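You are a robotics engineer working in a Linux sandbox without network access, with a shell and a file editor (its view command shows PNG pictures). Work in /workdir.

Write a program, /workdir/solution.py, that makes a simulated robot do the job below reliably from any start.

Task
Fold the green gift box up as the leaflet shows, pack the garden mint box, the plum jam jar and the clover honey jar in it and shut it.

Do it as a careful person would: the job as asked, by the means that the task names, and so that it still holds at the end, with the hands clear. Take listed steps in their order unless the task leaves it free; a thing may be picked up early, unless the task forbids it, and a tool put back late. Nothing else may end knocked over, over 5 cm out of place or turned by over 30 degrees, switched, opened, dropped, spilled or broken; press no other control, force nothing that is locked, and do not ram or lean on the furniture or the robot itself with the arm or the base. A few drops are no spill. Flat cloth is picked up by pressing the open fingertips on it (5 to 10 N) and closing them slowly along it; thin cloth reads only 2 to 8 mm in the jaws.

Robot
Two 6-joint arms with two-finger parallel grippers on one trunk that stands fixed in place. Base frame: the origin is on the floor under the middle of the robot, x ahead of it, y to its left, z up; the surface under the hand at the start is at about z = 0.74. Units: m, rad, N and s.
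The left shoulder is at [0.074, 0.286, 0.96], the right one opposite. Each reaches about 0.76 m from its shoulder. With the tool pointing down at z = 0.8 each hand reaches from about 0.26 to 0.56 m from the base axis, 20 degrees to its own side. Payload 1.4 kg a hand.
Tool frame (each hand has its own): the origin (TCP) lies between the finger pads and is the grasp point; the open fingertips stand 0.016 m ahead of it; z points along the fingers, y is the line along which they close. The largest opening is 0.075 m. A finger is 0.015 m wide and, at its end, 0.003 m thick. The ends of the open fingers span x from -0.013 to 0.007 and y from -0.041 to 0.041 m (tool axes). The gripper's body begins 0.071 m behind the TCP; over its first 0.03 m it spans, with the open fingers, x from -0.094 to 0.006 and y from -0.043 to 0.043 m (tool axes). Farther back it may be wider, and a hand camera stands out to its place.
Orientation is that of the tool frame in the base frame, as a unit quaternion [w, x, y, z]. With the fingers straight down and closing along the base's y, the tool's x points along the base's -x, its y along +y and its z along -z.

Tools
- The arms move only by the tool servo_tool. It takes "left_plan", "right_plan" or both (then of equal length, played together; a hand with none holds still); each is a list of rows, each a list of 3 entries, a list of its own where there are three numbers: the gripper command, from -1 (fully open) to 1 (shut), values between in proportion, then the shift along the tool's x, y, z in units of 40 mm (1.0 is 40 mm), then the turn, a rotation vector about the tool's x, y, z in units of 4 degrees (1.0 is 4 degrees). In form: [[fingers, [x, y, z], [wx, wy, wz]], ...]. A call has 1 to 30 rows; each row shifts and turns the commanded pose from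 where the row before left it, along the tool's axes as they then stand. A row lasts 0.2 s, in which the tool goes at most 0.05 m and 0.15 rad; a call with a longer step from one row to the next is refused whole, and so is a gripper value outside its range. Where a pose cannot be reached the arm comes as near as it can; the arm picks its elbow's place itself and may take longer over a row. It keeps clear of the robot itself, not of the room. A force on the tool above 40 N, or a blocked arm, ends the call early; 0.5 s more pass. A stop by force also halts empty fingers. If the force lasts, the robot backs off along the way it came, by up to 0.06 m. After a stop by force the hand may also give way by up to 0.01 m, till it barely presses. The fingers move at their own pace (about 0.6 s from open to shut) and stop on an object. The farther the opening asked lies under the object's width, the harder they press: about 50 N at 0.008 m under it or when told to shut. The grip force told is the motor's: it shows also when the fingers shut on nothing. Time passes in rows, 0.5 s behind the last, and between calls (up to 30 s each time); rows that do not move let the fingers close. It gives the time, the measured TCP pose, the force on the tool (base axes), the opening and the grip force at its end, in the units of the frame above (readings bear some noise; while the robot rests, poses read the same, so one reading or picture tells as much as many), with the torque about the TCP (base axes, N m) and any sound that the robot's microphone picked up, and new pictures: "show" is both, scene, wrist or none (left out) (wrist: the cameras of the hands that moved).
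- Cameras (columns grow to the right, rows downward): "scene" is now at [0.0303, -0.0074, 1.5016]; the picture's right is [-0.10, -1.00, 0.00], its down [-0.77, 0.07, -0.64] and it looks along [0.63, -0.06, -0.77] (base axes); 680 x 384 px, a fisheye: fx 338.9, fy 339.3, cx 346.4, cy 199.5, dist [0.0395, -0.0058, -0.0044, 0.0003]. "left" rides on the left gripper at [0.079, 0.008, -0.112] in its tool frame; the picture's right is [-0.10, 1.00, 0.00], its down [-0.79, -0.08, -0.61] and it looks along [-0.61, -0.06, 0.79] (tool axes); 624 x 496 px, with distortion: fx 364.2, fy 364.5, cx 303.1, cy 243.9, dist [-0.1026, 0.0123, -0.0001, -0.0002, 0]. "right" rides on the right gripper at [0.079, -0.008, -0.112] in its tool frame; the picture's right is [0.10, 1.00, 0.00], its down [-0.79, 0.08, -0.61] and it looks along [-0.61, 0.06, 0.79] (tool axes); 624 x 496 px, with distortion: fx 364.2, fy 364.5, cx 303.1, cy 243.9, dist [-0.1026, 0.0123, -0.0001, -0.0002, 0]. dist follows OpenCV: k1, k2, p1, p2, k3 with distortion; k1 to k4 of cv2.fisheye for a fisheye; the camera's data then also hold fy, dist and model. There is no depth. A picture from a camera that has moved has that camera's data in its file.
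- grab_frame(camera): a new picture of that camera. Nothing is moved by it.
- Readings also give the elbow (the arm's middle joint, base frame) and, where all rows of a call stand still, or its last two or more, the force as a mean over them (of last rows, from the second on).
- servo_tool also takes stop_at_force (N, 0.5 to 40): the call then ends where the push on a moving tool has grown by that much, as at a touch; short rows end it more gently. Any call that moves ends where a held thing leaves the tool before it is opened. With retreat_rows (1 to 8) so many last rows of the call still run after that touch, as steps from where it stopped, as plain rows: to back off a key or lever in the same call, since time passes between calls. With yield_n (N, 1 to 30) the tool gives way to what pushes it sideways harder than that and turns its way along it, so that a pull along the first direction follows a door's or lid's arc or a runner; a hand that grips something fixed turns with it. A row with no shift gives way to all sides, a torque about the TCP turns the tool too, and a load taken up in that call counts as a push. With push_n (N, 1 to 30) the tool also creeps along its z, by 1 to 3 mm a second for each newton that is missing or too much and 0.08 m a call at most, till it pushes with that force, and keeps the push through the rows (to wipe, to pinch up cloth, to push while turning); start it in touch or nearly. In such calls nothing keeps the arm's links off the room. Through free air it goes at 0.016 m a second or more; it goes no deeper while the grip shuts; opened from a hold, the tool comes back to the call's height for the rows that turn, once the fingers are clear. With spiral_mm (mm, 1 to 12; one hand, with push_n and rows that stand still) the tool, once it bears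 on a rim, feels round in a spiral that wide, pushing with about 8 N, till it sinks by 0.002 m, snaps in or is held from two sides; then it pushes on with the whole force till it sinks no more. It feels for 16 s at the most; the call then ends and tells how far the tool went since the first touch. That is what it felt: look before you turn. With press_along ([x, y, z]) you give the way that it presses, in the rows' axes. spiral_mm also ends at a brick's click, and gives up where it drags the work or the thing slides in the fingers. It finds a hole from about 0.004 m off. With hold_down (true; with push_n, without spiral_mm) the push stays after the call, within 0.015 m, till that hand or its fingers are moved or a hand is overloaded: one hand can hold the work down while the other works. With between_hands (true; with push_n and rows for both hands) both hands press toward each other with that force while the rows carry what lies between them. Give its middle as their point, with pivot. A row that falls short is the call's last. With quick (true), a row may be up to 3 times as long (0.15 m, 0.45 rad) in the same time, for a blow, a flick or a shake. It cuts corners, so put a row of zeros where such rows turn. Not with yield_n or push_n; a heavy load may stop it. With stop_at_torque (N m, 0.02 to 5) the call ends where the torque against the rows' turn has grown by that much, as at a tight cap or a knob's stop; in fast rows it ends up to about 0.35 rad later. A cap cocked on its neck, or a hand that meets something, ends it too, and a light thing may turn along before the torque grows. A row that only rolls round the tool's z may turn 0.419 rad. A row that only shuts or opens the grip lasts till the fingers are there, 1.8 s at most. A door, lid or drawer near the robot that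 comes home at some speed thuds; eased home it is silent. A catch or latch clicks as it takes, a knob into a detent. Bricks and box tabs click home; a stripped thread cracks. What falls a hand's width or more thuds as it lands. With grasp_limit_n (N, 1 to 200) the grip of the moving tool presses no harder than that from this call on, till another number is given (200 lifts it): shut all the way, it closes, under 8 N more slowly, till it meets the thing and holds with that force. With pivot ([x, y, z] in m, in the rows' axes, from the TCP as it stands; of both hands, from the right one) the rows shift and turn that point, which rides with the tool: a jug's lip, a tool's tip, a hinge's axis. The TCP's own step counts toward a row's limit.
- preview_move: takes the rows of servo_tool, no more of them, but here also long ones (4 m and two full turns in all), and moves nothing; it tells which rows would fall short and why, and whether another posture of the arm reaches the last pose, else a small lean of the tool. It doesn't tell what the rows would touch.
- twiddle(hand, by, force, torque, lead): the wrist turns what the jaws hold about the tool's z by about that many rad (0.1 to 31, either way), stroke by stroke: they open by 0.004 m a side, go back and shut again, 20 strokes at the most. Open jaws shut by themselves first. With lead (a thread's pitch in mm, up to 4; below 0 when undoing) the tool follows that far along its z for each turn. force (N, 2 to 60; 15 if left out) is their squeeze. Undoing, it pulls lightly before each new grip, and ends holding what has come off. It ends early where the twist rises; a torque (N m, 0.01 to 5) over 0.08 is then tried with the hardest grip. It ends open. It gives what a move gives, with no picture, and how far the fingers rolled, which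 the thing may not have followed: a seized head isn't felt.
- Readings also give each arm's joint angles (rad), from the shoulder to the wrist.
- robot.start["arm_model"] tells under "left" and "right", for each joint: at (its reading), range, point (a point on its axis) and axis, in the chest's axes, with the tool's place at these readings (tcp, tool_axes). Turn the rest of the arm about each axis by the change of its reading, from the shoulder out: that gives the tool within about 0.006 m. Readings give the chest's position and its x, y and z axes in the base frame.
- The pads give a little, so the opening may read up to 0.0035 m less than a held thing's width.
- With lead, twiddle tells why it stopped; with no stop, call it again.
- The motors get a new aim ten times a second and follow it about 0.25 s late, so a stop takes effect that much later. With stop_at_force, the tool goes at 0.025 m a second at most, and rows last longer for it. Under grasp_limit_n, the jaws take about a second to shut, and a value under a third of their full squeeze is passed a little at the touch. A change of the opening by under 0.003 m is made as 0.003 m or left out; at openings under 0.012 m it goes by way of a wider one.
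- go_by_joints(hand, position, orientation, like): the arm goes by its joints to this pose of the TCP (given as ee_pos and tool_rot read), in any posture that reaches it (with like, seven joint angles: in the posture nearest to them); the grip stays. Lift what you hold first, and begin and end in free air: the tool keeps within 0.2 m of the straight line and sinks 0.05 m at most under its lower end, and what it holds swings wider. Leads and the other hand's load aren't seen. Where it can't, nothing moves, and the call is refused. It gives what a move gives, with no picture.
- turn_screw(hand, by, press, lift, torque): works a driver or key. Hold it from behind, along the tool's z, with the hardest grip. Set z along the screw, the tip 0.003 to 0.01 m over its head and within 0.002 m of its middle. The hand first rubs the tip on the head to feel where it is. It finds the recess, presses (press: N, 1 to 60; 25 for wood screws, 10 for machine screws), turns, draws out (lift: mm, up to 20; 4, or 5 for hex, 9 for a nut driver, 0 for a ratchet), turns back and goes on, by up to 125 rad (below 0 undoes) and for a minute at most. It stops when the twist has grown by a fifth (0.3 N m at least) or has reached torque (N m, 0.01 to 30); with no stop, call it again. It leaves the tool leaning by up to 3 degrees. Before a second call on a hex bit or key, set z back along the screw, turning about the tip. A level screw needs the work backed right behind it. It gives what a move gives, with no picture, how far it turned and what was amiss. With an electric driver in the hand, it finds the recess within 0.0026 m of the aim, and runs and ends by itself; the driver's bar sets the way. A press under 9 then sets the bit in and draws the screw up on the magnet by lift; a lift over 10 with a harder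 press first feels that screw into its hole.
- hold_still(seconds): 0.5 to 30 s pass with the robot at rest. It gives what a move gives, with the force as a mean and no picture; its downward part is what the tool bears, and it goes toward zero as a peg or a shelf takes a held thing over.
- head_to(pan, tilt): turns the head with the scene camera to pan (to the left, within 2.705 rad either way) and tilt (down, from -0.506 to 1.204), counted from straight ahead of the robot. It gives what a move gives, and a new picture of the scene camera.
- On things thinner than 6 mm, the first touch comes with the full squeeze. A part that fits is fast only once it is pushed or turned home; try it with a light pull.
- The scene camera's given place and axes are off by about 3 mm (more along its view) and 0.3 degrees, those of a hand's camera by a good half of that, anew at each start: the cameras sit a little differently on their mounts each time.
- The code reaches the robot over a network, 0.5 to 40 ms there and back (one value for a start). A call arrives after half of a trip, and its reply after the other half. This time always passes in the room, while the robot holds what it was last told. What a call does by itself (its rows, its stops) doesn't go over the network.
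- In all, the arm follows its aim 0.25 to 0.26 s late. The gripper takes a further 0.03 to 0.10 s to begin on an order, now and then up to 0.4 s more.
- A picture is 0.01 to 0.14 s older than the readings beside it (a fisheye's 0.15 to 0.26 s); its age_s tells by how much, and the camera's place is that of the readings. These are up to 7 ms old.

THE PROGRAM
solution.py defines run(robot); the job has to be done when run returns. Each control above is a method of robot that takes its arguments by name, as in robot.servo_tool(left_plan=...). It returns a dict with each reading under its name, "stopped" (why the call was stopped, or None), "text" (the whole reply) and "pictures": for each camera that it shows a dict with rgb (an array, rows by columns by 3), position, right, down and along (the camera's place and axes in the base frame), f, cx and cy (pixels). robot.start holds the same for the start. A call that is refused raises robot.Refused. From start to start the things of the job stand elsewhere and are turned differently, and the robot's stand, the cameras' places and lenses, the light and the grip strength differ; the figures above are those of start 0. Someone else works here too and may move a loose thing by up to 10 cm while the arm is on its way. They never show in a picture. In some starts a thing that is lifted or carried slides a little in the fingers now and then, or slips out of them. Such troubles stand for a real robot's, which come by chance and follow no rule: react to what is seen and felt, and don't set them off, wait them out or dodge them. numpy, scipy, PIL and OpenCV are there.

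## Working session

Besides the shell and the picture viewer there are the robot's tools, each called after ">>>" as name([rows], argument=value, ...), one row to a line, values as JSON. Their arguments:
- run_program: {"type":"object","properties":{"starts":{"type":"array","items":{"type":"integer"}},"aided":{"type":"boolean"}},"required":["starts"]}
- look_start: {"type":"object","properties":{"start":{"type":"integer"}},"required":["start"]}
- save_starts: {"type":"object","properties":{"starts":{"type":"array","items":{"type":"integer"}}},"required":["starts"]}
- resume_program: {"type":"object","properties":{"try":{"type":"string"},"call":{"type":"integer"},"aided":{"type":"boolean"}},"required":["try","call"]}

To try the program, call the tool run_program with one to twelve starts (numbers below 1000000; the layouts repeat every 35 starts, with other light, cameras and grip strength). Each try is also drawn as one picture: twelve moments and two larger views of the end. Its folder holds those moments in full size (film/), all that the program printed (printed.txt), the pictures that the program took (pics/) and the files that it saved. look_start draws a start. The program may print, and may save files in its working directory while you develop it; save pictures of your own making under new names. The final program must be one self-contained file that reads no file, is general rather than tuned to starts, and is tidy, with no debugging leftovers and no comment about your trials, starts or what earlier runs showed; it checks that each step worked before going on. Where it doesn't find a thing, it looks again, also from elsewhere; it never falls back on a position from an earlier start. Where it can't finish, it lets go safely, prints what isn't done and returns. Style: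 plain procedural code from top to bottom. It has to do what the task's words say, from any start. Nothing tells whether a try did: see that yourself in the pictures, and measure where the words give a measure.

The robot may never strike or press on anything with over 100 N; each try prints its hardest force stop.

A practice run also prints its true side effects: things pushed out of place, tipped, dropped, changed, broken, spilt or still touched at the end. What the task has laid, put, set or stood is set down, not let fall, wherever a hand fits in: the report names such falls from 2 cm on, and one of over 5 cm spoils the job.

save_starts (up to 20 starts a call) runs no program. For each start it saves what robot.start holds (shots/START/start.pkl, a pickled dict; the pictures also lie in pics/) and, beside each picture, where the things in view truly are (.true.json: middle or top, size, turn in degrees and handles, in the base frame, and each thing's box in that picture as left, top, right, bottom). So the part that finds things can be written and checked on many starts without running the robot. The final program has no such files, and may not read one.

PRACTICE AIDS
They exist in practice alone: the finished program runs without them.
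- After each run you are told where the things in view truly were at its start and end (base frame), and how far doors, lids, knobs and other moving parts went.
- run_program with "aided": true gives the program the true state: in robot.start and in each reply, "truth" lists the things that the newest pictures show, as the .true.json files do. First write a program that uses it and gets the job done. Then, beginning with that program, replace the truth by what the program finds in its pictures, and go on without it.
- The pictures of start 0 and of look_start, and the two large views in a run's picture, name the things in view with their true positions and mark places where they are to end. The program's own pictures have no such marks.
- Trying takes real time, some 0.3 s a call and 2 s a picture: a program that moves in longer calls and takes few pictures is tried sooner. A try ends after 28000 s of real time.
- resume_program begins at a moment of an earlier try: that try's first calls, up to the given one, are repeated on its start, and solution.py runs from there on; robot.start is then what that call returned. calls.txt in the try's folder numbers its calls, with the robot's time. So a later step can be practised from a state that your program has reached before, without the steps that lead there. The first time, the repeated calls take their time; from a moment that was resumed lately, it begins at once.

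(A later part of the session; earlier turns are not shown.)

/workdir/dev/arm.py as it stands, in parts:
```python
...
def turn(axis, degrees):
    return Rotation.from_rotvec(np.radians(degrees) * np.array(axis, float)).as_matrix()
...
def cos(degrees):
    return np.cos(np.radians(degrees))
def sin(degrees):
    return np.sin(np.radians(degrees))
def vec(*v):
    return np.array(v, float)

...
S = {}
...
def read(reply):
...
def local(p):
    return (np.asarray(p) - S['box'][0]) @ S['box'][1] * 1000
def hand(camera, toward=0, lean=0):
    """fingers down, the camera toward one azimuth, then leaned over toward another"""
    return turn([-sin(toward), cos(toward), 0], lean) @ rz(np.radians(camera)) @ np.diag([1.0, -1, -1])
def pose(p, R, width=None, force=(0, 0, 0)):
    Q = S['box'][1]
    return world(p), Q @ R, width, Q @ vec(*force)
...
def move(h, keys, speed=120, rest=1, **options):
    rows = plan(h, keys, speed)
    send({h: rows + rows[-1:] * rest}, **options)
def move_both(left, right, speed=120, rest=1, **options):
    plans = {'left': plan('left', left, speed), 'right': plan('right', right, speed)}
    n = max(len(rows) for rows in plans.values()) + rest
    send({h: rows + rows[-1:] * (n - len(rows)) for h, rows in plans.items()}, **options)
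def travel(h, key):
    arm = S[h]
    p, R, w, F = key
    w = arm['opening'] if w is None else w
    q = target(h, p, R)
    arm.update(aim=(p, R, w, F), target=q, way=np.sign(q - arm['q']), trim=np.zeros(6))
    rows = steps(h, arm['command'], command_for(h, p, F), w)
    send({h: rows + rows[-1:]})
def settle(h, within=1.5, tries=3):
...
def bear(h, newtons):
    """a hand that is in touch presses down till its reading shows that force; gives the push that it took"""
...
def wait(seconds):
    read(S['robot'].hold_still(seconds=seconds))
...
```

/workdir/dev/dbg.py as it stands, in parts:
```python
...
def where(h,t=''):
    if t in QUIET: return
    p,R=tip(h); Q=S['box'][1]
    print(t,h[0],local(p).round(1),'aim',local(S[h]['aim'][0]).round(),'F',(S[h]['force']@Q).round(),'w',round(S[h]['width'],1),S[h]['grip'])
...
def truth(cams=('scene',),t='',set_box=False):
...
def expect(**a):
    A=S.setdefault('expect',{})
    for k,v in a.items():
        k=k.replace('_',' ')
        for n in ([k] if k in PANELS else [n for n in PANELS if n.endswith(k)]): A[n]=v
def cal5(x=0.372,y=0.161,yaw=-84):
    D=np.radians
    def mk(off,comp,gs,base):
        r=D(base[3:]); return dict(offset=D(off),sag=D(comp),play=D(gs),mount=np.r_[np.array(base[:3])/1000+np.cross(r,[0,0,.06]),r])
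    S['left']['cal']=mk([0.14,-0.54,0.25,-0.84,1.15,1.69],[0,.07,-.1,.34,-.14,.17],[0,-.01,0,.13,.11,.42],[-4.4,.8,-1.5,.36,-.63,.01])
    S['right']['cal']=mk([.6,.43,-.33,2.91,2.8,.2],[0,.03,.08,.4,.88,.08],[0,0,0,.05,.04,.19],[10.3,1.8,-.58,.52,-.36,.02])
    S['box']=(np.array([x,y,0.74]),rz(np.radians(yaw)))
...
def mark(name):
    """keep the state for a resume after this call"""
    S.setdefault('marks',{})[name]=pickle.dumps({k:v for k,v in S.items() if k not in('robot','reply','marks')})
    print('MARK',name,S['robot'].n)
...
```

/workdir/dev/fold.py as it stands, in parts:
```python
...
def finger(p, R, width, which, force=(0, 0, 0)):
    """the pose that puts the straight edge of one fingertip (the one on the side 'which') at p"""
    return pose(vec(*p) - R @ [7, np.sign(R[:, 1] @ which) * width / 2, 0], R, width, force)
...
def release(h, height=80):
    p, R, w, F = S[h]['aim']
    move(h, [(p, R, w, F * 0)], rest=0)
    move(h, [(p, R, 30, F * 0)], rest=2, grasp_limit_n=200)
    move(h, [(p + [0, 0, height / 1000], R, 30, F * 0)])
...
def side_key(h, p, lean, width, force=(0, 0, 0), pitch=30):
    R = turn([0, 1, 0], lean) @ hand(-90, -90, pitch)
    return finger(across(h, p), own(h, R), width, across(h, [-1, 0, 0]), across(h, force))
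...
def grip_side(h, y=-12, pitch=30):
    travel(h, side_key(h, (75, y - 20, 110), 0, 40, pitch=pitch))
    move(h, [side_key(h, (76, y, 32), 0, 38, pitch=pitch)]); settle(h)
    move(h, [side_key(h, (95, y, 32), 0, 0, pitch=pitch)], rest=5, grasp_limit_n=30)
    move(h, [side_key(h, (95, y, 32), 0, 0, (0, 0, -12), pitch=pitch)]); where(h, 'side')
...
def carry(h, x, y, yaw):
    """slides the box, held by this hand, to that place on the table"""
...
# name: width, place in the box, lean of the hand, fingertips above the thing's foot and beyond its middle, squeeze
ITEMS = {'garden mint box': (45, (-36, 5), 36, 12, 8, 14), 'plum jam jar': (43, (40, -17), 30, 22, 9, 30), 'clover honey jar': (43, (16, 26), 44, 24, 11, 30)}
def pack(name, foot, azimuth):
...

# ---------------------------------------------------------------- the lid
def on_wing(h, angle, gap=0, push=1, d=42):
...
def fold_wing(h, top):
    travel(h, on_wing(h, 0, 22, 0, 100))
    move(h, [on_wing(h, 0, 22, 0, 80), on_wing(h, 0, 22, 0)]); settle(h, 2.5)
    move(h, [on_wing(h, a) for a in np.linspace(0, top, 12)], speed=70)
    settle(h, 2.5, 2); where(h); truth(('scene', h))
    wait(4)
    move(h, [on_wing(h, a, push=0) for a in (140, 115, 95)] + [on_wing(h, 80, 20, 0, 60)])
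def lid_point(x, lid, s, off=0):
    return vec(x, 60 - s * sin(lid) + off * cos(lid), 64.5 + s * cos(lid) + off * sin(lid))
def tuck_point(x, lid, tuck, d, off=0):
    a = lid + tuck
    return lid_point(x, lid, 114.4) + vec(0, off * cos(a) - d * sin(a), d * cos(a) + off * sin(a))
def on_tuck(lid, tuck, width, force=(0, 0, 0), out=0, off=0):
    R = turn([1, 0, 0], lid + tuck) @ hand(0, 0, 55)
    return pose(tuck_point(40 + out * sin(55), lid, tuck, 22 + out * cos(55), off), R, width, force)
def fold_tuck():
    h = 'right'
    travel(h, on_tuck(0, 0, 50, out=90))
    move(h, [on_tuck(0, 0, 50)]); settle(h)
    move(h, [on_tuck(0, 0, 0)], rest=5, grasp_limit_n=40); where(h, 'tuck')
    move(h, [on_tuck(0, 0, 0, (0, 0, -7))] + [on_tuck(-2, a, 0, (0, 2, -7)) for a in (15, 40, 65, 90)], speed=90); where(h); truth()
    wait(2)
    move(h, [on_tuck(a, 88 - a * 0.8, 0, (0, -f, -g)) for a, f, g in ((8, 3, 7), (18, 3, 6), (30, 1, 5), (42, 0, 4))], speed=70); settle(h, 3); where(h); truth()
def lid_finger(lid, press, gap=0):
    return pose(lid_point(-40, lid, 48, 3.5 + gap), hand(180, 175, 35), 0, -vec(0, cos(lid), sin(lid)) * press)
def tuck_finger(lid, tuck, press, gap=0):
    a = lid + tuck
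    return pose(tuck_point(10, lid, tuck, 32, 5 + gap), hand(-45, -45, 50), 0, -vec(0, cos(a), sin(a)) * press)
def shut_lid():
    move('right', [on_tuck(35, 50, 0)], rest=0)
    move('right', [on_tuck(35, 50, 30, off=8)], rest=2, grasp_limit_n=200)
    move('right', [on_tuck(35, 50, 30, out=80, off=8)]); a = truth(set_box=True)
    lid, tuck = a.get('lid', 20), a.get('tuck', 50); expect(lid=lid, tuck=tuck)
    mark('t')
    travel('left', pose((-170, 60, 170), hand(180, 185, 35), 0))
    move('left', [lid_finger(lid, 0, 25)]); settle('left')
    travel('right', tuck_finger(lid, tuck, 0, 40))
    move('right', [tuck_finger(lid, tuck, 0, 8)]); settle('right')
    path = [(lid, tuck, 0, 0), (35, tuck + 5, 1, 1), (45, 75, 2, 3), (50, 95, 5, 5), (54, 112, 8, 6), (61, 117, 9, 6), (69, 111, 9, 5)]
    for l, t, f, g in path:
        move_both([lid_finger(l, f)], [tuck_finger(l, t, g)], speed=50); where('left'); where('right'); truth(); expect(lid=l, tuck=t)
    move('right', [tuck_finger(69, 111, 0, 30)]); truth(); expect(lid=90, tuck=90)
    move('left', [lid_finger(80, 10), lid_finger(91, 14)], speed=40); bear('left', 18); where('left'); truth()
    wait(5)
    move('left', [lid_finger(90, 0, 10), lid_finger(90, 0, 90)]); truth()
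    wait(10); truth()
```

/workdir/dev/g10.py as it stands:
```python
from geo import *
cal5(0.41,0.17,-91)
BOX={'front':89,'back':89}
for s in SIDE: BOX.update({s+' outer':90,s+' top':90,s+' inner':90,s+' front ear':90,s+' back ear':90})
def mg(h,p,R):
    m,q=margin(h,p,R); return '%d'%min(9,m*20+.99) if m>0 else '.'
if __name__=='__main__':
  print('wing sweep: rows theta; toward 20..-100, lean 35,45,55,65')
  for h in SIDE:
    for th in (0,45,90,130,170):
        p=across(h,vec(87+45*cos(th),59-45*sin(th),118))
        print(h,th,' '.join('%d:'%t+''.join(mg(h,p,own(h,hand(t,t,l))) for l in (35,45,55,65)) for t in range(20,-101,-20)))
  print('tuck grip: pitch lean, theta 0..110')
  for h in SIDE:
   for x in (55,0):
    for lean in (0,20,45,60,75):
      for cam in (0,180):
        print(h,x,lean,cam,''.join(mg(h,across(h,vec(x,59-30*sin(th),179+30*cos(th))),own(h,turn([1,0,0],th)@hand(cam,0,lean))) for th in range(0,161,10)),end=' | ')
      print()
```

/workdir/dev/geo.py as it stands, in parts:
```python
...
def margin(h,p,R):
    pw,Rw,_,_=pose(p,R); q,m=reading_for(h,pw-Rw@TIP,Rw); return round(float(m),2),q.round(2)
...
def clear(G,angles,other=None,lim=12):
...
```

```bash
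cd /workdir/dev && python3 - <<'E'
s=open('fold.py').read()
a=s.index("ITEMS = {"); b=s.index("# ---------------------------------------------------------------- the lid")
s=s[:a]+'''ITEMS = {'garden mint box': (45, (38, 5), -90, 36, 12, 8, 14), 'plum jam jar': (43, (-42, -17), -80, 33, 22, 9, 30), 'clover honey jar': (43, (-16, 26), -80, 44, 24, 11, 30)}
def pack(name, foot, azimuth):
    h = 'right'
    size, place, toward, lean, up, beyond, squeeze = ITEMS[name]
    R = hand(azimuth, azimuth, lean)
    p = foot + vec(-cos(azimuth) * beyond, -sin(azimuth) * beyond, up) / 1000
    none = np.zeros(3)
    travel(h, (p + [0, 0, 0.12], R, 68, none))
    move(h, [(p + [0, 0, 0.04], R, 68, none)]); settle(h)
    move(h, [(p, R, 68, none)], speed=60); settle(h); where(h, 'at')
    move(h, [(p, R, 0, none)], rest=5, grasp_limit_n=squeeze); where(h, 'grip')
    move(h, [(p + [0, 0, 0.09], R, 0, none)], speed=100)
    R, x, y = hand(toward, toward, lean), place[0] - cos(toward) * beyond, place[1] - sin(toward) * beyond
    move(h, [pose((190, -20, up + 95), R, 0), pose((x, y - 6, up + 95), R, 0)], speed=150); settle(h); where(h, 'over')
    move(h, [pose((x, y, up + 14), R, 0)], speed=70); settle(h); where(h, 'low')
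    move(h, [pose((x, y, up + 2), R, 0, (0, 0, -3))], speed=30); where(h, 'set')
    move(h, [pose((x, y, up + 2), R, size + 9)], rest=2, grasp_limit_n=200)
    move(h, [pose((x, y - 8, up + 30), R, size + 9), pose((x, y - 20, up + 100), R, size + 9), pose((190, -20, up + 100), R, size + 9)])

'''+s[b:]
s=s.replace("""    R = turn([1, 0, 0], lid + tuck) @ hand(0, 0, 55)
    return pose(tuck_point(40 + out * sin(55), lid, tuck, 22 + out * cos(55), off), R, width, force)""","""    R = turn([1, 0, 0], lid + tuck) @ hand(0, 0, 65)
    return pose(tuck_point(45 + out * sin(65), lid, tuck, 24 + out * cos(65), off), R, width, force)""")
s=s.replace("on_tuck(a, 88 - a * 0.8, 0,","on_tuck(a, 86 - a, 0,")
s=s.replace("on_tuck(35, 50,","on_tuck(32, 50,")
s=s.replace("""    travel('right', tuck_finger(lid, tuck, 0, 40))
""","""    move('right', [pose(tuck_point(120, lid, tuck, 32, 50), hand(-30, -30, 55), 0), tuck_finger(lid, tuck, 0, 40)])
""")
open('fold.py','w').write(s)
E
cat > e40.py <<'E'
def main(robot):
    move('right',[side_key('right',(110,-20,120),0,30,pitch=40),pose((250,-30,150),hand(-90,-90,30),68)])
    carry('left',0.385,0.17,-80)
    release('left',100); travel('left',pose((-220,-20,150),hand(-110,-110,30),0)); truth(set_box=True)
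    pack('garden mint box',vec(0.359,-0.195,0.745),232)
    pack('plum jam jar',vec(0.505,-0.274,0.745),175)
    pack('clover honey jar',vec(0.432,-0.234,0.745),180)
    truth(set_box=True)
    r=robot.grab_frame(camera='scene')
    for x in r.get('truth',[]):
        if x['name'] in ITEMS: print(x['name'],local(x['centre']).round(),x.get('yaw'),x.get('tilt'))
    mark('k')
    grip_side('right'); truth(set_box=True)
    carry('right',0.43,0.17,-90); truth(set_box=True)
    fold_wing('left',168); truth(set_box=True); expect(left_wing=100)
    grip_side('left',-16,46); release('right',100); truth(set_box=True)
    fold_wing('right',168); truth(set_box=True); expect(right_wing=100)
    p,R,w,F=S['left']['aim']; move('left',[(p,R,30,F*0)],rest=2,grasp_limit_n=200); move('left',[(p+[-0.03,0,0.05],R,30,F*0),(p+[-0.03,0.1,0.1],R,30,F*0)])
    mark('w')
    travel('right',pose((190,40,250),hand(0,0,50),50))
    fold_tuck()
    shut_lid()
E
./mk e40.py 071 r
```

```text
sim time 161
travel:203<main l.cam/BODY 162
travel:204<main l.cam/BODY 169
carry:467<main r.plate/lid 0, r.plate/right wing 1
fold_wing:500<main hands 17
shut_lid:537<main l.plate/tuck 0, l.plate/lid 1, l.plate/left wing 6
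UNREACHABLE right [ 45. -31. 158.] [ 0.91  0.76  2.33 -1.55 -0.27 -1.52]
UNREACHABLE right [ 45. -40. 151.] [ 0.93  0.79  2.35 -1.59 -0.25 -1.52]
UNREACHABLE right [ 99. -48. 176.] [ 0.84  0.57  2.57 -1.57 -0.34 -1.47]
UNREACHABLE right [118. -57. 177.] [ 0.82  0.54  2.65 -1.62 -0.36 -1.47]
resume 071_start5 365
```

```bash
cd /workdir/dev && python3 - <<'E'
s=open('fold.py').read()
s=s.replace("on_tuck(a, 86 - a, 0, (0, -f, -g)) for a, f, g in ((8, 3, 7), (18, 3, 6), (30, 1, 5), (42, 0, 4))","on_tuck(a, 84 - 1.1 * a, 0, (0, -f, -g)) for a, f, g in ((8, 3, 7), (18, 3, 6), (28, 1, 5), (36, 0, 4))")
s=s.replace("on_tuck(32, 50,","on_tuck(22, 52,")
open('fold.py','w').write(s)
E
sed -i "s/pose((-220,-20,150),hand(-110,-110,30),0)/pose((-220,20,150),hand(-150,-150,30),0)/" e40.py; ./mk e40.py 071 r
```

```text
sim time 161
carry:467<main r.plate/lid 0, r.plate/right wing 1
fold_wing:500<main hands 17
shut_lid:537<main l.plate/tuck 0, l.plate/lid 1, l.plate/left wing 6
resume 071_start5 365
```

>>> resume_program(try="071_start5", call=365, aided=true)

```text
start 5: the program ran to its end; ended at 738 s after 150 calls; force stops 0; side effects: gift box flap is still touched; picture: runs/072_start5/film.png
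truly, at the start (base frame, m): green gift box middle [0.359, 0.138, 0.741], turned -82.0 degrees; garden mint box middle [0.359, -0.195, 0.758], turned 62.0 degrees; green gift box inside top [0.363, 0.138, 0.743], turned -82.0 degrees; plum jam jar middle [0.505, -0.274, 0.764], turned 62.0 degrees; clover honey jar middle [0.432, -0.234, 0.764], turned 62.0 degrees; green gift box front wall middle [0.27, 0.125, 0.741], turned to 0.0 degrees (shut 90.0, open 0.0); green gift box right front ear middle [0.288, 0.005, 0.741], turned to -0.0 degrees (shut 90.0, open 0.0); green gift box right outer wall middle [0.378, 0.009, 0.741], turned to -0.0 degrees (shut 90.0, open 0.0); green gift box right wall top middle [0.383, -0.026, 0.741], turned to 0.0 degrees (shut 90.0, open 0.0); green gift box back wall middle [0.449, 0.151, 0.741], turned to -0.0 degrees (shut 90.0, open 0.0); preserves tray middle [0.43, -0.233, 0.745], turned 62.0 degrees; green gift box right back ear middle [0.465, 0.03, 0.741], turned to 0.0 degrees (shut 90.0, open 0.0); green gift box right inner wall middle [0.388, -0.06, 0.741], turned to 0.0 degrees (shut 90.0, open 0.0); green gift box left front ear middle [0.253, 0.245, 0.741], turned to -0.0 degrees (shut 90.0, open 0.0); green gift box left outer wall middle [0.34, 0.266, 0.741], turned to -0.0 degrees (shut 90.0, open 0.0); green gift box left back ear middle [0.43, 0.27, 0.741], turned to 0.0 degrees (shut 90.0, open 0.0)
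truly, at the end (base frame, m): green gift box middle [0.427, 0.178, 0.741], turned -72.0 degrees; garden mint box middle [0.44, 0.14, 0.756], turned 24.0 degrees; clover honey jar middle [0.44, 0.202, 0.762], turned 90.0 degrees; green gift box tuck flap middle [0.352, 0.155, 0.817], turned to 43.8 degrees (shut 90.0, open 0.0); green gift box front wall middle [0.371, 0.161, 0.773], turned to 90.6 degrees (shut 90.0, open 0.0); green gift box lid middle [0.429, 0.179, 0.818], turned to 75.3 degrees (shut 90.0, open 0.0); green gift box left wall top middle [0.398, 0.269, 0.805], turned to 80.0 degrees (shut 90.0, open 0.0); green gift box left lid wing middle [0.397, 0.26, 0.795], turned to 91.6 degrees (shut 90.0, open 0.0); green gift box right front ear middle [0.425, 0.078, 0.771], turned to 89.5 degrees (shut 90.0, open 0.0); green gift box right lid wing middle [0.448, 0.097, 0.796], turned to 97.6 degrees (shut 90.0, open 0.0); green gift box right wall top middle [0.456, 0.088, 0.805], turned to 87.0 degrees (shut 90.0, open 0.0); green gift box left inner wall middle [0.399, 0.266, 0.775], turned to 99.3 degrees (shut 90.0, open 0.0); green gift box right inner wall middle [0.454, 0.091, 0.774], turned to 92.4 degrees (shut 90.0, open 0.0); green gift box left outer wall middle [0.397, 0.272, 0.773], turned to 89.6 degrees (shut 90.0, open 0.0); green gift box back wall middle [0.483, 0.196, 0.773], turned to 91.2 degrees (shut 90.0, open 0.0); green gift box right outer wall middle [0.457, 0.085, 0.773], turned to 89.6 degrees (shut 90.0, open 0.0)
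truly, parts that move: green gift box front wall turns from 90 (shut) to 0 (open) degrees: 0 at the start, 0 to 90.6 on the way, 90.6 at the end; green gift box right front ear turns from 90 (shut) to 0 (open) degrees: -0 at the start, -0 to 90 on the way, 89.5 at the end; green gift box right outer wall turns from 90 (shut) to 0 (open) degrees: -0 at the start, -0 to 90.5 on the way, 89.6 at the end; green gift box right wall top turns from 90 (shut) to 0 (open) degrees: 0 at the start, 0 to 88.9 on the way, 87 at the end; green gift box back wall turns from 90 (shut) to 0 (open) degrees: -0 at the start, -0 to 91.2 on the way, 91.2 at the end; green gift box right back ear turns from 90 (shut) to 0 (open) degrees: 0 at the start, 0 to 89.5 on the way, 89.5 at the end; green gift box right inner wall turns from 90 (shut) to 0 (open) degrees: 0 at the start, 0 to 136.9 on the way, 92.4 at the end; green gift box left front ear turns from 90 (shut) to 0 (open) degrees: -0 at the start, -0 to 89.6 on the way, 89.5 at the end
```

```bash
cd /workdir/dev && W=170 ./pr 072; cat /workdir/runs/072_start5/printed.txt | head -20
```

```text
== /workdir/runs/072_start5
 T #7 ([0.385, 0.169, 0.741], -80.0, 0) lfe=89.5 liw=98.4 low=89.6 lwt=80.9 rfe=89.5 riw=90.6 rlw=4.4 row=89.6 rwt=88.7
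at r [348.5 -83. 17.3] aim [349. -83. 17.] F [-1. 0. 1.] w 67.6 0.0
grip r [347.6 -82.6 17.3] aim [349. -83. 17.] F [0. 0. 1.] w 46.6 11.5
over r [38.4 7.8 106.9] aim [38. 7. 107.] F [3. -2. -1.] w 46.4 11.4
low r [39. 13. 25.9] aim [38. 13. 26.] F [-2. 2. -1.] w 46.4 11.5
set r [39.9 9.7 12.3] aim [38. 13. 14.] F [1. -1. 7.] w 46.2 9.4
at r [459. 50. 26.9] aim [459. 50. 27.] F [-0. -0. 1.] w 68.2 0.0
grip r [459.8 50.2 27.] aim [459. 50. 27.] F [0. -0. 1.] w 41.8 25.9
over r [-38.2 -15. 109.2] aim [-44. -14. 117.] F [-5. 4. -1.] w 41.8 25.9
low r [-46.8 -4.8 44.8] aim [-44. -8. 36.] F [1. -2. -2.] w 41.8 26.3
set r [-39.8 -12.9 25.3] aim [-44. -8. 24.] F [3. -4. 8.] w 41.8 26.2
at r [408.1 -13.3 28.8] aim [407. -13. 29.] F [-1. -1. 2.] w 67.8 0.2
grip r [406.4 -10.5 30.4] aim [407. -13. 29.] F [0. -2. 1.] w 41.6 26.6
over r [-18. 30.4 118.6] aim [-18. 31. 119.] F [-3. 3. -1.] w 41.6 26.1
low r [-18.2 37.7 38.7] aim [-18. 37. 38.] F [-4. 2. -1.] w 41.6 25.7
set r [-17.4 35. 27.3] aim [-18. 37. 26.] F [-0. -1. 8.] w 41.6 26.7
 T #59 ([0.387, 0.168, 0.741], -79.0, 0) lfe=89.5 lid=-1.5 liw=98.4 low=89.6 lwt=80.9 rfe=89.5 riw=90.6 rlw=4.4 row=89.6 rwt=88.7
garden mint box [40. -1. 16.] 17.0 0
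plum jam jar [-39. -25. 22.] 88.0 0
clover honey jar [-18. 18. 22.] 82.0 0
MARK k 60
side r [95.4 -7.6 32.7] aim [95. -6. 35.] F [-1. 2. 10.] w 9.0 28.4
 T #68 ([0.387, 0.168, 0.741], -79.0, 0) B=89.3 F=89.3 lid=-1.4 low=89.6 lwt=80.9 rfe=89.6 riw=91.9 rlw=4.4 row=90 rwt=88.6
 T #70 ([0.42, 0.175, 0.741], -88.0, 0) B=89.3 F=89.3 lfe=89.5 lid=-1.3 lwt=80.9 rfe=89.5 riw=92.1 rlw=4.4 row=89.7 rwt=88.3
 l [-47.7 45. 121.8] aim [-47. 46. 123.] F [-1. -2. -0.] w 0.0 42.3
 T #78 ([0.42, 0.175, 0.741], -88.0, 0) F=89.4 lid=-4.4 liw=98.4 llw=157.9 lwt=80.8 rbe=89.5 rfe=89.5 riw=92.1 rlw=3.8 row=89.7 rwt=88.3
 T #81 ([0.42, 0.175, 0.741], -88.0, 0) F=89.4 liw=98.4 llw=91.8 low=89.6 lwt=80.8 rbe=89.5 rfe=89.5 riw=92.1 rlw=3.8 row=89.7 rwt=88.3
side l [-95. -12.3 35.1] aim [-95. -11. 37.] F [1. 3. 6.] w 8.8 35.1
 T #90 ([0.42, 0.175, 0.742], -88.0, 0) F=89.3 lid=-1 liw=98.9 llw=91.8 low=89.9 lwt=81.4 rfe=89.5 riw=92.3 rlw=3.8 row=89.6 rwt=87
 r [48.3 48.1 127.] aim [47. 46. 123.] F [-3. 1. -1.] w 0.0 41.4
 T #97 ([0.419, 0.174, 0.741], -89.0, 0) B=89 F=89.4 lbe=89.5 lid=-4.6 liw=99 llw=91.7 low=89.7 lwt=81.4 rbe=89.5 rlw=166.5 rwt=87
 T #100 ([0.419, 0.174, 0.741], -89.0, 0) F=89.4 lbe=89.5 liw=99 llw=91.7 low=89.7 lwt=81.4 rbe=89.5 riw=92.3 rlw=97.8 row=89.6 rwt=87
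MARK w 102
tuck r [44. 58.7 204.7] aim [45. 60. 203.] F [-0. -0. -1.] w 2.2 33.6
 r [47.9 40.1 176.7] aim [45. 40. 180.] F [-1. -1. 7.] w 2.2 33.3
 T #111 ([0.419, 0.174, 0.742], -89.0, 1) B=89.2 llw=91.7 low=89.6 lwt=80 rbe=89.5 riw=92.3 rlw=97.8 row=89.6 rwt=87 tuck=89.1
 r [45.1 -31.7 162.4] aim [45. -31. 161.] F [-1. 1. 4.] w 2.2 33.3
 T #114 ([0.417, 0.174, 0.741], -88.0, 0) F=89.4 lid=31.8 llw=91.7 low=89.6 lwt=80 rbe=89.5 riw=92.4 rlw=97.7 row=89.6 rwt=87 tuck=48.3
 T #118 ([0.417, 0.174, 0.741], -89.0, 0) lbe=89.5 lid=13.4 liw=99.2 llw=91.7 low=89.6 lwt=80 riw=92.4 rlw=97.7 row=89.6 rwt=87 tuck=48.7
MARK t 118
 l [-39.2 53.2 112.3] aim [-40. 52. 112.] F [-2. 4. 1.] w 0.0 41.9
 r [9.1 8.3 196.6] aim [10. 8. 195.] F [-4. 3. 1.] w 0.0 38.3
 T #126 ([0.417, 0.175, 0.741], -89.0, 0) B=91.1 F=89.4 lbe=89.5 lid=14.2 liw=99.2 llw=91.7 low=89.6 lwt=80 rlw=97.7 rwt=87 tuck=48.7
 l [-40.2 36.5 106.2] aim [-40. 35. 106.] F [-1. 2. -0.] w 0.0 41.6
 r [7. -33.8 173.6] aim [10. -37. 164.] F [-1. 2. 2.] w 0.0 38.0
 T #128 ([0.412, 0.175, 0.741], -88.0, 0) B=91.2 F=89.4 lbe=89.5 lid=27.9 liw=99.2 llw=91.7 low=89.6 lwt=80 rlw=97.7 rwt=87 tuck=60.1
 l [-40.8 27.9 99.] aim [-40. 29. 101.] F [-0. 2. 0.] w 0.0 41.7
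 r [10.5 -48.7 137.] aim [10. -51. 134.] F [1. -1. 4.] w 0.0 38.3
 T #130 ([0.415, 0.176, 0.741], -88.0, 0) B=91.2 F=89.4 lbe=89.5 lid=45.9 liw=99.2 llw=91.7 low=89.6 lwt=80 riw=92.4 rlw=97.6 row=89.6 rwt=87 tuck=71.8
 l [-42.4 21.9 92.1] aim [-40. 25. 98.] F [-0. 4. -0.] w 0.0 41.6
 r [17.6 -48.5 107.1] aim [10. -50. 115.] F [-0. -2. 3.] w 0.0 38.6
 T #132 ([0.424, 0.176, 0.741], -83.0, 0) B=91.2 F=89.4 lbe=89.5 lid=61.4 liw=99.2 llw=91.7 low=89.6 lwt=80 riw=92.4 rlw=97.6 row=89.6 rwt=87 tuck=71.5
 l [-44.2 19.1 87.4] aim [-40. 23. 96.] F [-1. 4. 3.] w 0.0 41.4
 r [24.1 -36.2 98.6] aim [10. -45. 102.] F [1. -5. 1.] w 0.0 38.0
 T #134 ([0.436, 0.177, 0.741], -75.0, 0) B=91.2 lbe=89.5 lid=68.7 liw=99.2 llw=91.7 low=89.6 lwt=80 rbe=89.5 riw=92.4 rlw=97.6 row=89.6 rwt=87 tuck=63.1
 l [-45. 7.2 79.6] aim [-40. 20. 91.] F [-0. 2. 2.] w 0.0 41.4
 r [18.4 -19.1 103.8] aim [10. -46. 88.] F [0. -0. 1.] w 0.0 38.8
 T #136 ([0.428, 0.179, 0.741], -72.0, 0) B=91.2 lbe=89.5 lid=78.3 liw=99.2 llw=91.6 low=89.6 lwt=80 rbe=89.5 riw=92.4 rlw=97.6 row=89.6 rwt=87 tuck=48.7
 l [-44.5 6.6 74.] aim [-40. 16. 85.] F [-0. 2. 4.] w 0.0 41.5
 r [21.7 -23.6 86.7] aim [10. -52. 73.] F [-0. 0. 1.] w 0.0 38.5
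 T #138 ([0.428, 0.179, 0.741], -72.0, 0) B=91.2 lbe=89.5 lid=85.3 liw=99.2 llw=91.6 low=89.6 lwt=80 rbe=89.5 riw=92.4 rlw=97.6 row=89.6 rwt=87 tuck=48.6
 T #140 ([0.427, 0.178, 0.741], -72.0, 0) B=91.2 F=89.8 lbe=89.5 lid=86 liw=99.3 llw=91.6 low=89.6 lwt=80 riw=92.4 rlw=97.6 row=89.6 rwt=87 tuck=44.8
 l [-45.4 7.2 70.5] aim [-40. 12. 67.] F [-1. -1. 16.] w 0.0 41.3
 T #145 ([0.427, 0.178, 0.741], -72.0, 0) B=91.2 F=90.1 lbe=89.5 lid=86.8 liw=99.3 llw=91.6 low=89.6 lwt=80 riw=92.4 rlw=97.6 row=89.6 rwt=87 tuck=36.3
 T #148 ([0.427, 0.178, 0.741], -72.0, 0) B=91.2 F=90.6 lbe=89.5 lid=75.7 liw=99.3 llw=91.6 low=89.6 lwt=80 riw=92.4 rlw=97.6 row=89.6 rwt=87 tuck=43.8
 T #150 ([0.427, 0.178, 0.741], -72.0, 0) B=91.2 F=90.6 lbe=89.5 lid=75.3 liw=99.3 llw=91.6 low=89.6 lwt=80 riw=92.4 rlw=97.6 row=89.6 rwt=87 tuck=43.8
```

View /workdir/runs/072_start5/film.png

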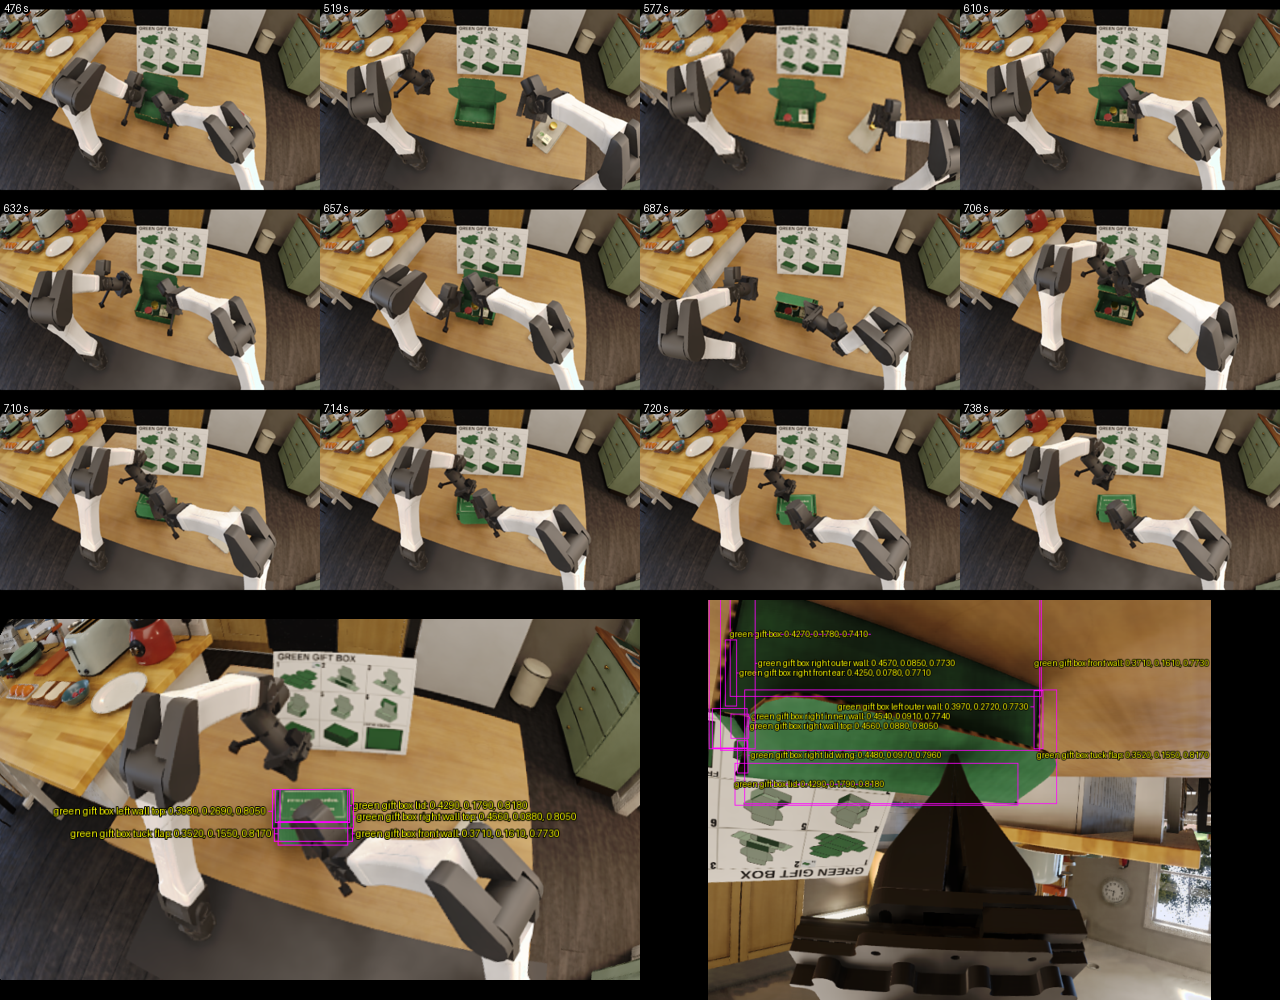

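```bash
cd /workdir/dev && cat > g13.py <<'E'
from g10 import *
cal5(0.417,0.174,-89)
def body(G): return min((S['box'][0]+X@S['box'][1].T/1000)[:,0].min() for k,X in G.items() if k!='arm')
PATH=((14,49,0,44),(35,60,5,44),(45,75,15,44),(50,95,25,42),(54,112,30,40),(61,117,30,40),(72,108,28,46))
def vee(l,t,rho,w,pitch,x=0,cam=0):
    R=turn([1,0,0],rho)@hand(cam,0,pitch); p=tuck_point(x,l,t,32,3)-R@[2,np.sign(R[1,1])*-w/2,0]
    return p,R
A=lambda l,t:dict(BOX,lid=l,tuck=t,**{'left wing':92,'right wing':95})
for pitch in (30,40,50):
    print('pitch',pitch)
    for l,t,rho,w in PATH:
        p,R=vee(l,t,rho,w,pitch); G=place(p,R,w,'right'); print('  ',l,t,margin('right',p,R)[0],round(body(G),3),clear(G,A(l,t),lim=10))
for cam,to,le in ((150,150,50),(180,130,50),(180,140,55),(160,130,50),(170,140,45),(180,120,40),(200,130,50),(140,140,55)):
    p,R=vec(-10,64,45),hand(cam,to,le); G=place(p,R,0,'left')
    print(cam,to,le,margin('left',p,R),'|',clear(G,A(14,49),place(*vee(14,49,0,44,40),44,'right'),lim=20))
E
python3 g13.py
```

```text
pitch 30
   14 49 -1.07 0.394 f+/tuck 0
   35 60 0.21 0.342 f+/tuck 0, f-/lid 7
   45 75 0.92 0.308 f+/tuck 0, f-/lid 3
   50 95 1.19 0.276 f+/tuck 0, f-/lid 1, f-/tuck 9
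   54 112 1.32 0.265 f+/tuck 0, f-/lid 2
   61 117 1.31 0.264 f+/tuck 1, f-/lid 0
   72 108 1.28 0.265 f+/front 3, f+/tuck 1, f-/lid 0
pitch 40
   14 49 -0.21 0.394 f+/tuck 0
   35 60 0.9 0.342 f+/tuck 0, f-/lid 7
   45 75 1.22 0.31 f+/tuck 0, f-/lid 3
   50 95 1.35 0.282 f+/tuck 0, f-/lid 0, f-/tuck 9
   54 112 1.3 0.271 f+/tuck 0, f-/lid 1
   61 117 1.31 0.27 f+/tuck 0, f-/lid 0
   72 108 1.33 0.271 f+/front 2, f+/tuck 1, f-/lid 0
pitch 50
   14 49 0.59 0.394 f+/tuck 0
   35 60 0.99 0.342 f+/tuck 0, f-/lid 7
   45 75 1.13 0.311 f+/tuck 0, f-/lid 3
   50 95 1.25 0.29 f+/tuck 0, f-/lid 0, f-/tuck 9
   54 112 1.2 0.281 f+/tuck 0, f-/lid 1
   61 117 1.16 0.28 f+/tuck 0, f-/lid 0
   72 108 1.13 0.28 f+/front 2, f+/tuck 1, f-/lid 0
150 150 50 (-0.15, array([-0.04,  1.23,  0.79,  1.65,  0.74,  2.21])) | f+/back 1, f+/lid 3, f-/back 0, f-/lid 0, f-/left wing 17, plate/lid 0, plate/tuck 0, plate/left wing 3, plate~f- 28, wrist/lid 16
180 130 50 (-1.29, array([-0.12,  1.54,  0.24,  2.07,  0.59,  1.63])) | f+/back 2, f+/lid 13, f-/back 0, f-/lid 6, arm/tuck 4
180 140 55 (-0.99, array([-0.06,  1.55,  0.24,  2.08,  0.72,  1.74])) | f+/back 1, f+/lid 12, f-/back 0, f-/lid 6, plate/lid 15, arm/tuck 6
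160 130 50 (-0.98, array([-0.11,  1.52,  0.24,  2.09,  0.58,  1.99])) | f+/back 2, f+/lid 8, f-/back 0, f-/lid 4, plate~f- 21, arm/tuck 7
170 140 45 (-0.41, array([-0.1 ,  1.49,  0.24,  1.95,  0.62,  1.77])) | f+/back 3, f+/lid 8, f-/back 0, f-/lid 2, plate/lid 9, plate/left wing 19, plate~f- 16, arm/tuck 18
180 120 40 (-1.07, array([-0.18,  1.5 ,  0.24,  1.99,  0.43,  1.48])) | f+/back 2, f+/lid 12, f-/back 0, f-/lid 5, arm/tuck 7, arm~f+ 18, arm~f- 9, arm~plate 27
200 130 50 (-1.58, array([-0.11,  1.55,  0.24,  2.06,  0.59,  1.28])) | f+/back 0, f+/lid 14, f-/back 0, f-/lid 5, arm/lid 18, arm/tuck 3
140 140 55 (-0.57, array([-0.04,  1.53,  0.24,  2.11,  0.7 ,  2.46])) | f+/back 1, f+/lid 4, f-/back 0, f-/lid 1, plate/lid 0, plate/tuck 8, plate/left wing 15, arm/tuck 16
```

```bash
cd /workdir/dev && cat > g13.py <<'E'
from g10 import *
def body(G): return min((S['box'][0]+X@S['box'][1].T/1000)[:,0].min() for k,X in G.items() if k!='arm')
PATH=((14,49,0,44),(38,62,8,44),(45,75,15,44),(50,95,25,42),(61,117,30,40),(72,108,28,46))
def vee(l,t,rho,w,pitch,x=0,cam=0):
    R=turn([1,0,0],rho)@hand(cam,0,pitch); p=tuck_point(x,l,t,32,3)-R@[2,np.sign(R[1,1])*-w/2,0]
    return p,R
A=lambda l,t:dict(BOX,lid=l,tuck=t,**{'left wing':92,'right wing':95})
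for bx in ((0.417,0.174,-89),(0.39,0.17,-80)):
  cal5(*bx); print(bx,[margin('right',*vee(*a,50))[0] for a in PATH],[round(body(place(*vee(*a,50),40,'right')),2) for a in PATH])
  for back,le in ((0,25),(8,25),(15,25),(8,35),(15,35),(15,15)):
    R=turn([1,0,0],-back)@hand(180,180,le); p=vec(-10,61+14-back*.5,36); G=place(p,R,0,'left')
    print(back,le,margin('left',p,R)[0],'|',clear(G,A(14,49),place(*vee(*PATH[0],50),44,'right'),lim=12),'|',clear(G,A(38,62),place(*vee(*PATH[1],50),44,'right'),lim=12))
E
python3 g13.py
```

```text
(0.417, 0.174, -89) [0.59, 1.03, 1.13, 1.25, 1.16, 1.13] [np.float64(0.4), np.float64(0.33), np.float64(0.31), np.float64(0.29), np.float64(0.28), np.float64(0.28)]
0 25 0.73 | f-/back 0, f-/lid 0, plate/lid 0, wrist/lid 1, wrist/tuck 10, wrist~f- 9, arm~f+ 19, arm~f- 10, arm~plate 18 | f-/back 0, f-/lid 0, plate/lid 0, plate~f- 25
8 25 0.48 | f+/back 10, f-/back 0, f-/lid 0, plate/lid 0, wrist~f- 21, arm~f+ 24, arm~f- 12, arm~plate 18 | f+/back 10, f-/back 0, f-/lid 0, plate/lid 6
15 25 0.25 | f+/back 6, f-/back 0, f-/lid 0, plate/lid 0, arm~f+ 25, arm~f- 16, arm~plate 22 | f+/back 6, f-/back 0, f-/lid 0
8 35 0.52 | f+/back 9, f-/back 0, f-/lid 0, plate/lid 0, plate~f- 18, wrist/lid 11 | f+/back 9, f-/back 0, f-/lid 0, plate/lid 1
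15 35 0.3 | f+/back 5, f-/back 0, f-/lid 0, plate/lid 0, plate~f- 18 | f+/back 5, f-/back 0, f-/lid 0, plate/lid 7
15 15 0.18 | f+/back 6, f-/back 0, f-/lid 0, plate/lid 0, wrist~f- 25, arm~f+ 3, arm~f- 3, arm~plate 3, arm~wrist 26 | f+/back 6, f-/back 0, f-/lid 1, arm~f- 21, arm~plate 17
(0.39, 0.17, -80) [0.58, 0.92, 1.01, 1.12, 1.12, 1.11] [np.float64(0.37), np.float64(0.31), np.float64(0.29), np.float64(0.27), np.float64(0.26), np.float64(0.26)]
0 25 0.9 | f-/back 0, f-/lid 0, plate/lid 0, wrist/lid 1, wrist/tuck 10, wrist~f- 9, arm~f+ 29, arm~f- 11, arm~plate 21 | f-/back 0, f-/lid 0, plate/lid 0, plate~f- 25
8 25 0.7 | f+/back 10, f-/back 0, f-/lid 0, plate/lid 0, wrist~f- 21, arm~f- 17, arm~plate 20 | f+/back 10, f-/back 0, f-/lid 0, plate/lid 6
15 25 0.5 | f+/back 6, f-/back 0, f-/lid 0, plate/lid 0, arm~f- 21, arm~plate 24 | f+/back 6, f-/back 0, f-/lid 0
8 35 0.79 | f+/back 9, f-/back 0, f-/lid 0, plate/lid 0, plate~f- 18, wrist/lid 11 | f+/back 9, f-/back 0, f-/lid 0, plate/lid 1
15 35 0.59 | f+/back 5, f-/back 0, f-/lid 0, plate/lid 0, plate~f- 18 | f+/back 5, f-/back 0, f-/lid 0, plate/lid 7
15 15 0.4 | f+/back 6, f-/back 0, f-/lid 0, plate/lid 0, wrist~f- 25, arm~f+ 23, arm~f- 2, arm~plate 4 | f+/back 6, f-/back 0, f-/lid 1
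```

```bash
cd /workdir/dev && python3 - <<'E'
s=open('fold.py').read()
a=s.index("def lid_finger(")
s=s[:a]+'''def astride(lid, tuck, roll, width, push=0, draw=0, gap=0):
    """the right hand astride the lid's front crease, its front finger on the tuck flap"""
    R, a = turn([1, 0, 0], roll) @ hand(0, 0, 50), lid + tuck
    return finger(tuck_point(3, lid, tuck, 32, 3 + gap), R, width, [0, -1, 0], vec(0, -cos(a), -sin(a)) * push + vec(0, -sin(a), cos(a)) * draw)
def on_top(lid, roll, width, press=0, gap=0):
    return finger(lid_point(3, lid, 92, 3 + gap), turn([1, 0, 0], roll) @ hand(0, 0, 50), width, [0, 1, 0], -vec(0, cos(lid), sin(lid)) * press)
def backstop(gap, push=0, lift=0):
    return pose((-10, 66 + gap, 36 + lift), turn([1, 0, 0], -15) @ hand(180, 180, 25), 0, (0, -push, 0))
def leave_tuck():
    move('right', [on_tuck(22, 52, 0)], rest=0)
    move('right', [on_tuck(22, 52, 30, off=8)], rest=2, grasp_limit_n=200)
    move('right', [on_tuck(22, 52, 30, out=80, off=8)])
def shut_lid():
    a = truth(set_box=True)
    lid, tuck = a.get('lid', 14), a.get('tuck', 49); expect(lid=lid, tuck=tuck)
    move('right', [pose(tuck_point(130, lid, tuck, 32, 50), hand(0, 0, 55), 44), astride(lid, tuck, 0, 44, gap=30)])
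    move('right', [astride(lid, tuck, 0, 44, gap=8)]); settle('right')
    move('right', [astride(lid, tuck, 0, 44), astride(27, 54, 4, 44, 1), astride(38, 62, 8, 44, 2)], speed=50); settle('right', 2.5, 2); where('right'); truth(set_box=True); expect(lid=38, tuck=62)
    travel('left', pose((-170, 90, 130), hand(180, 180, 30), 0))
    move('left', [backstop(25, lift=50), backstop(8)]); settle('left')
    move('left', [backstop(0)], speed=40); settle('left'); where('left'); truth()
    mark('u')
    for l, t, roll, width, push, draw, back in ((45, 75, 15, 46, 3.5, -0.5, 2), (50, 95, 25, 44, 6, 0, 4), (54, 112, 30, 42, 6.5, 2, 5), (61, 117, 30, 40, 6.5, 3, 5.5), (71, 111, 28, 46, 5.5, 3, 4.5)):
        move_both([backstop(0, back)], [astride(l, t, roll, width, push, draw)], speed=50); settle('right', 2.5, 2)
        where('left'); where('right'); truth(('scene', 'right')); expect(lid=l, tuck=t)
    move_both([backstop(0)], [on_top(75, 15, 72, 3)], speed=50, grasp_limit_n=200); where('right'); truth(); expect(lid=90, tuck=90)
    move('right', [on_top(83, 8, 75, 6), on_top(91, 5, 75, 12)], speed=40); bear('right', 15); where('right'); truth()
    move('left', [backstop(15, lift=20), backstop(30, lift=90)])
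    wait(5)
    move('right', [on_top(90, 5, 75, 0, 5), on_top(90, 5, 75, 0, 90)]); truth()
    wait(20); truth(('scene', 'right'))
'''
open('fold.py','w').write(s)
E
cat > e41.py <<'E'
def main(robot):
    shut_lid()
E
./mk e41.py 072 t
```

```text
sim time 29
shut_lid:537<main r.plate/tuck 5
UNREACHABLE left [-33.  91.  92.] [-0.11  1.11  0.69  1.54  0.46  1.41]
UNREACHABLE left [-10.  91.  86.] [-0.15  1.23  0.48  1.64  0.46  1.36]
UNREACHABLE left [-10.  86.  79.] [-0.16  1.16  0.64  1.55  0.46  1.36]
UNREACHABLE left [-10.  91. 103.] [-0.15  1.31  0.24  1.79  0.46  1.36]
UNREACHABLE left [-10.  96. 126.] [-0.15  1.27  0.24  1.83  0.46  1.36]
resume 072_start5 483
```

```bash
cd /workdir/dev && python3 - <<'E'
s=open('fold.py').read()
s=s.replace('''def backstop(gap, push=0, lift=0):
    return pose((-10, 66 + gap, 36 + lift),''','''def backstop(gap, push=0, out=0):
    return pose((-10 - out, 66 + gap, 36),''')
s=s.replace("""    travel('left', pose((-170, 90, 130), hand(180, 180, 30), 0))
    move('left', [backstop(25, lift=50), backstop(8)])""","""    travel('left', pose((-190, 50, 90), hand(180, 180, 30), 0))
    move('left', [backstop(14, out=150), backstop(14, out=40), backstop(8)])""")
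s=s.replace("move('left', [backstop(15, lift=20), backstop(30, lift=90)])","move('left', [backstop(12), backstop(14, out=150), pose((-190, 50, 110), hand(180, 180, 30), 0)])")
open('fold.py','w').write(s)
E
./mk e41.py 072 t
```

```text
sim time 30
shut_lid:537<main r.plate/tuck 5
resume 072_start5 483
```

>>> resume_program(try="072_start5", call=483, aided=true)

```text
start 5: the program ran to its end; ended at 769 s after 57 calls; force stops 0; side effects: none; picture: runs/073_start5/film.png
truly, at the start (base frame, m): green gift box middle [0.359, 0.138, 0.741], turned -82.0 degrees; garden mint box middle [0.359, -0.195, 0.758], turned 62.0 degrees; green gift box inside top [0.363, 0.138, 0.743], turned -82.0 degrees; plum jam jar middle [0.505, -0.274, 0.764], turned 62.0 degrees; clover honey jar middle [0.432, -0.234, 0.764], turned 62.0 degrees; green gift box front wall middle [0.27, 0.125, 0.741], turned to 0.0 degrees (shut 90.0, open 0.0); green gift box right front ear middle [0.288, 0.005, 0.741], turned to -0.0 degrees (shut 90.0, open 0.0); green gift box right outer wall middle [0.378, 0.009, 0.741], turned to -0.0 degrees (shut 90.0, open 0.0); green gift box right wall top middle [0.383, -0.026, 0.741], turned to 0.0 degrees (shut 90.0, open 0.0); green gift box back wall middle [0.449, 0.151, 0.741], turned to -0.0 degrees (shut 90.0, open 0.0); preserves tray middle [0.43, -0.233, 0.745], turned 62.0 degrees; green gift box right back ear middle [0.465, 0.03, 0.741], turned to 0.0 degrees (shut 90.0, open 0.0); green gift box right inner wall middle [0.388, -0.06, 0.741], turned to 0.0 degrees (shut 90.0, open 0.0); green gift box left front ear middle [0.253, 0.245, 0.741], turned to -0.0 degrees (shut 90.0, open 0.0); green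 gift box left outer wall middle [0.34, 0.266, 0.741], turned to -0.0 degrees (shut 90.0, open 0.0); green gift box left back ear middle [0.43, 0.27, 0.741], turned to 0.0 degrees (shut 90.0, open 0.0)
truly, at the end (base frame, m): green gift box middle [0.398, 0.177, 0.741], turned -90.0 degrees; green gift box lid middle [0.399, 0.177, 0.802], turned to 91.3 degrees (shut 90.0, open 0.0); green gift box left wall top middle [0.399, 0.272, 0.805], turned to 80.0 degrees (shut 90.0, open 0.0); green gift box front wall middle [0.339, 0.178, 0.773], turned to 89.3 degrees (shut 90.0, open 0.0); green gift box tuck flap middle [0.342, 0.178, 0.772], turned to 88.3 degrees (shut 90.0, open 0.0); green gift box right wall top middle [0.398, 0.082, 0.805], turned to 86.9 degrees (shut 90.0, open 0.0); green gift box left outer wall middle [0.399, 0.276, 0.773], turned to 89.6 degrees (shut 90.0, open 0.0); green gift box left inner wall middle [0.399, 0.269, 0.775], turned to 99.3 degrees (shut 90.0, open 0.0); green gift box left lid wing middle [0.399, 0.264, 0.779], turned to 91.7 degrees (shut 90.0, open 0.0); green gift box right lid wing middle [0.398, 0.093, 0.779], turned to 97.6 degrees (shut 90.0, open 0.0); green gift box left front ear middle [0.366, 0.273, 0.772], turned to 89.5 degrees (shut 90.0, open 0.0); green gift box right inner wall middle [0.398, 0.086, 0.774], turned to 92.4 degrees (shut 90.0, open 0.0); green gift box right outer wall middle [0.398, 0.079, 0.773], turned to 89.6 degrees (shut 90.0, open 0.0); green gift box back wall middle [0.457, 0.177, 0.773], turned to 91.0 degrees (shut 90.0, open 0.0); box leaflet middle [0.784, 0.198, 0.873], turned -77.0 degrees; preserves tray middle [0.43, -0.233, 0.745], turned 62.0 degrees
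truly, parts that move: green gift box front wall turns from 90 (shut) to 0 (open) degrees: 0 at the start, 0 to 89.4 on the way, 89.3 at the end; green gift box right front ear turns from 90 (shut) to 0 (open) degrees: -0 at the start, -0 to 89.6 on the way, 89.5 at the end; green gift box right outer wall turns from 90 (shut) to 0 (open) degrees: -0 at the start, -0 to 90 on the way, 89.6 at the end; green gift box right wall top turns from 90 (shut) to 0 (open) degrees: 0 at the start, 0 to 88.7 on the way, 86.9 at the end; green gift box back wall turns from 90 (shut) to 0 (open) degrees: -0 at the start, -0 to 91.2 on the way, 91 at the end; green gift box right back ear turns from 90 (shut) to 0 (open) degrees: 0 at the start, 0 to 0 on the way, 0 at the end; green gift box right inner wall turns from 90 (shut) to 0 (open) degrees: 0 at the start, 0 to 92.4 on the way, 92.4 at the end; green gift box left front ear turns from 90 (shut) to 0 (open) degrees: -0 at the start, -0 to 89.6 on the way, 89.5 at the end
```

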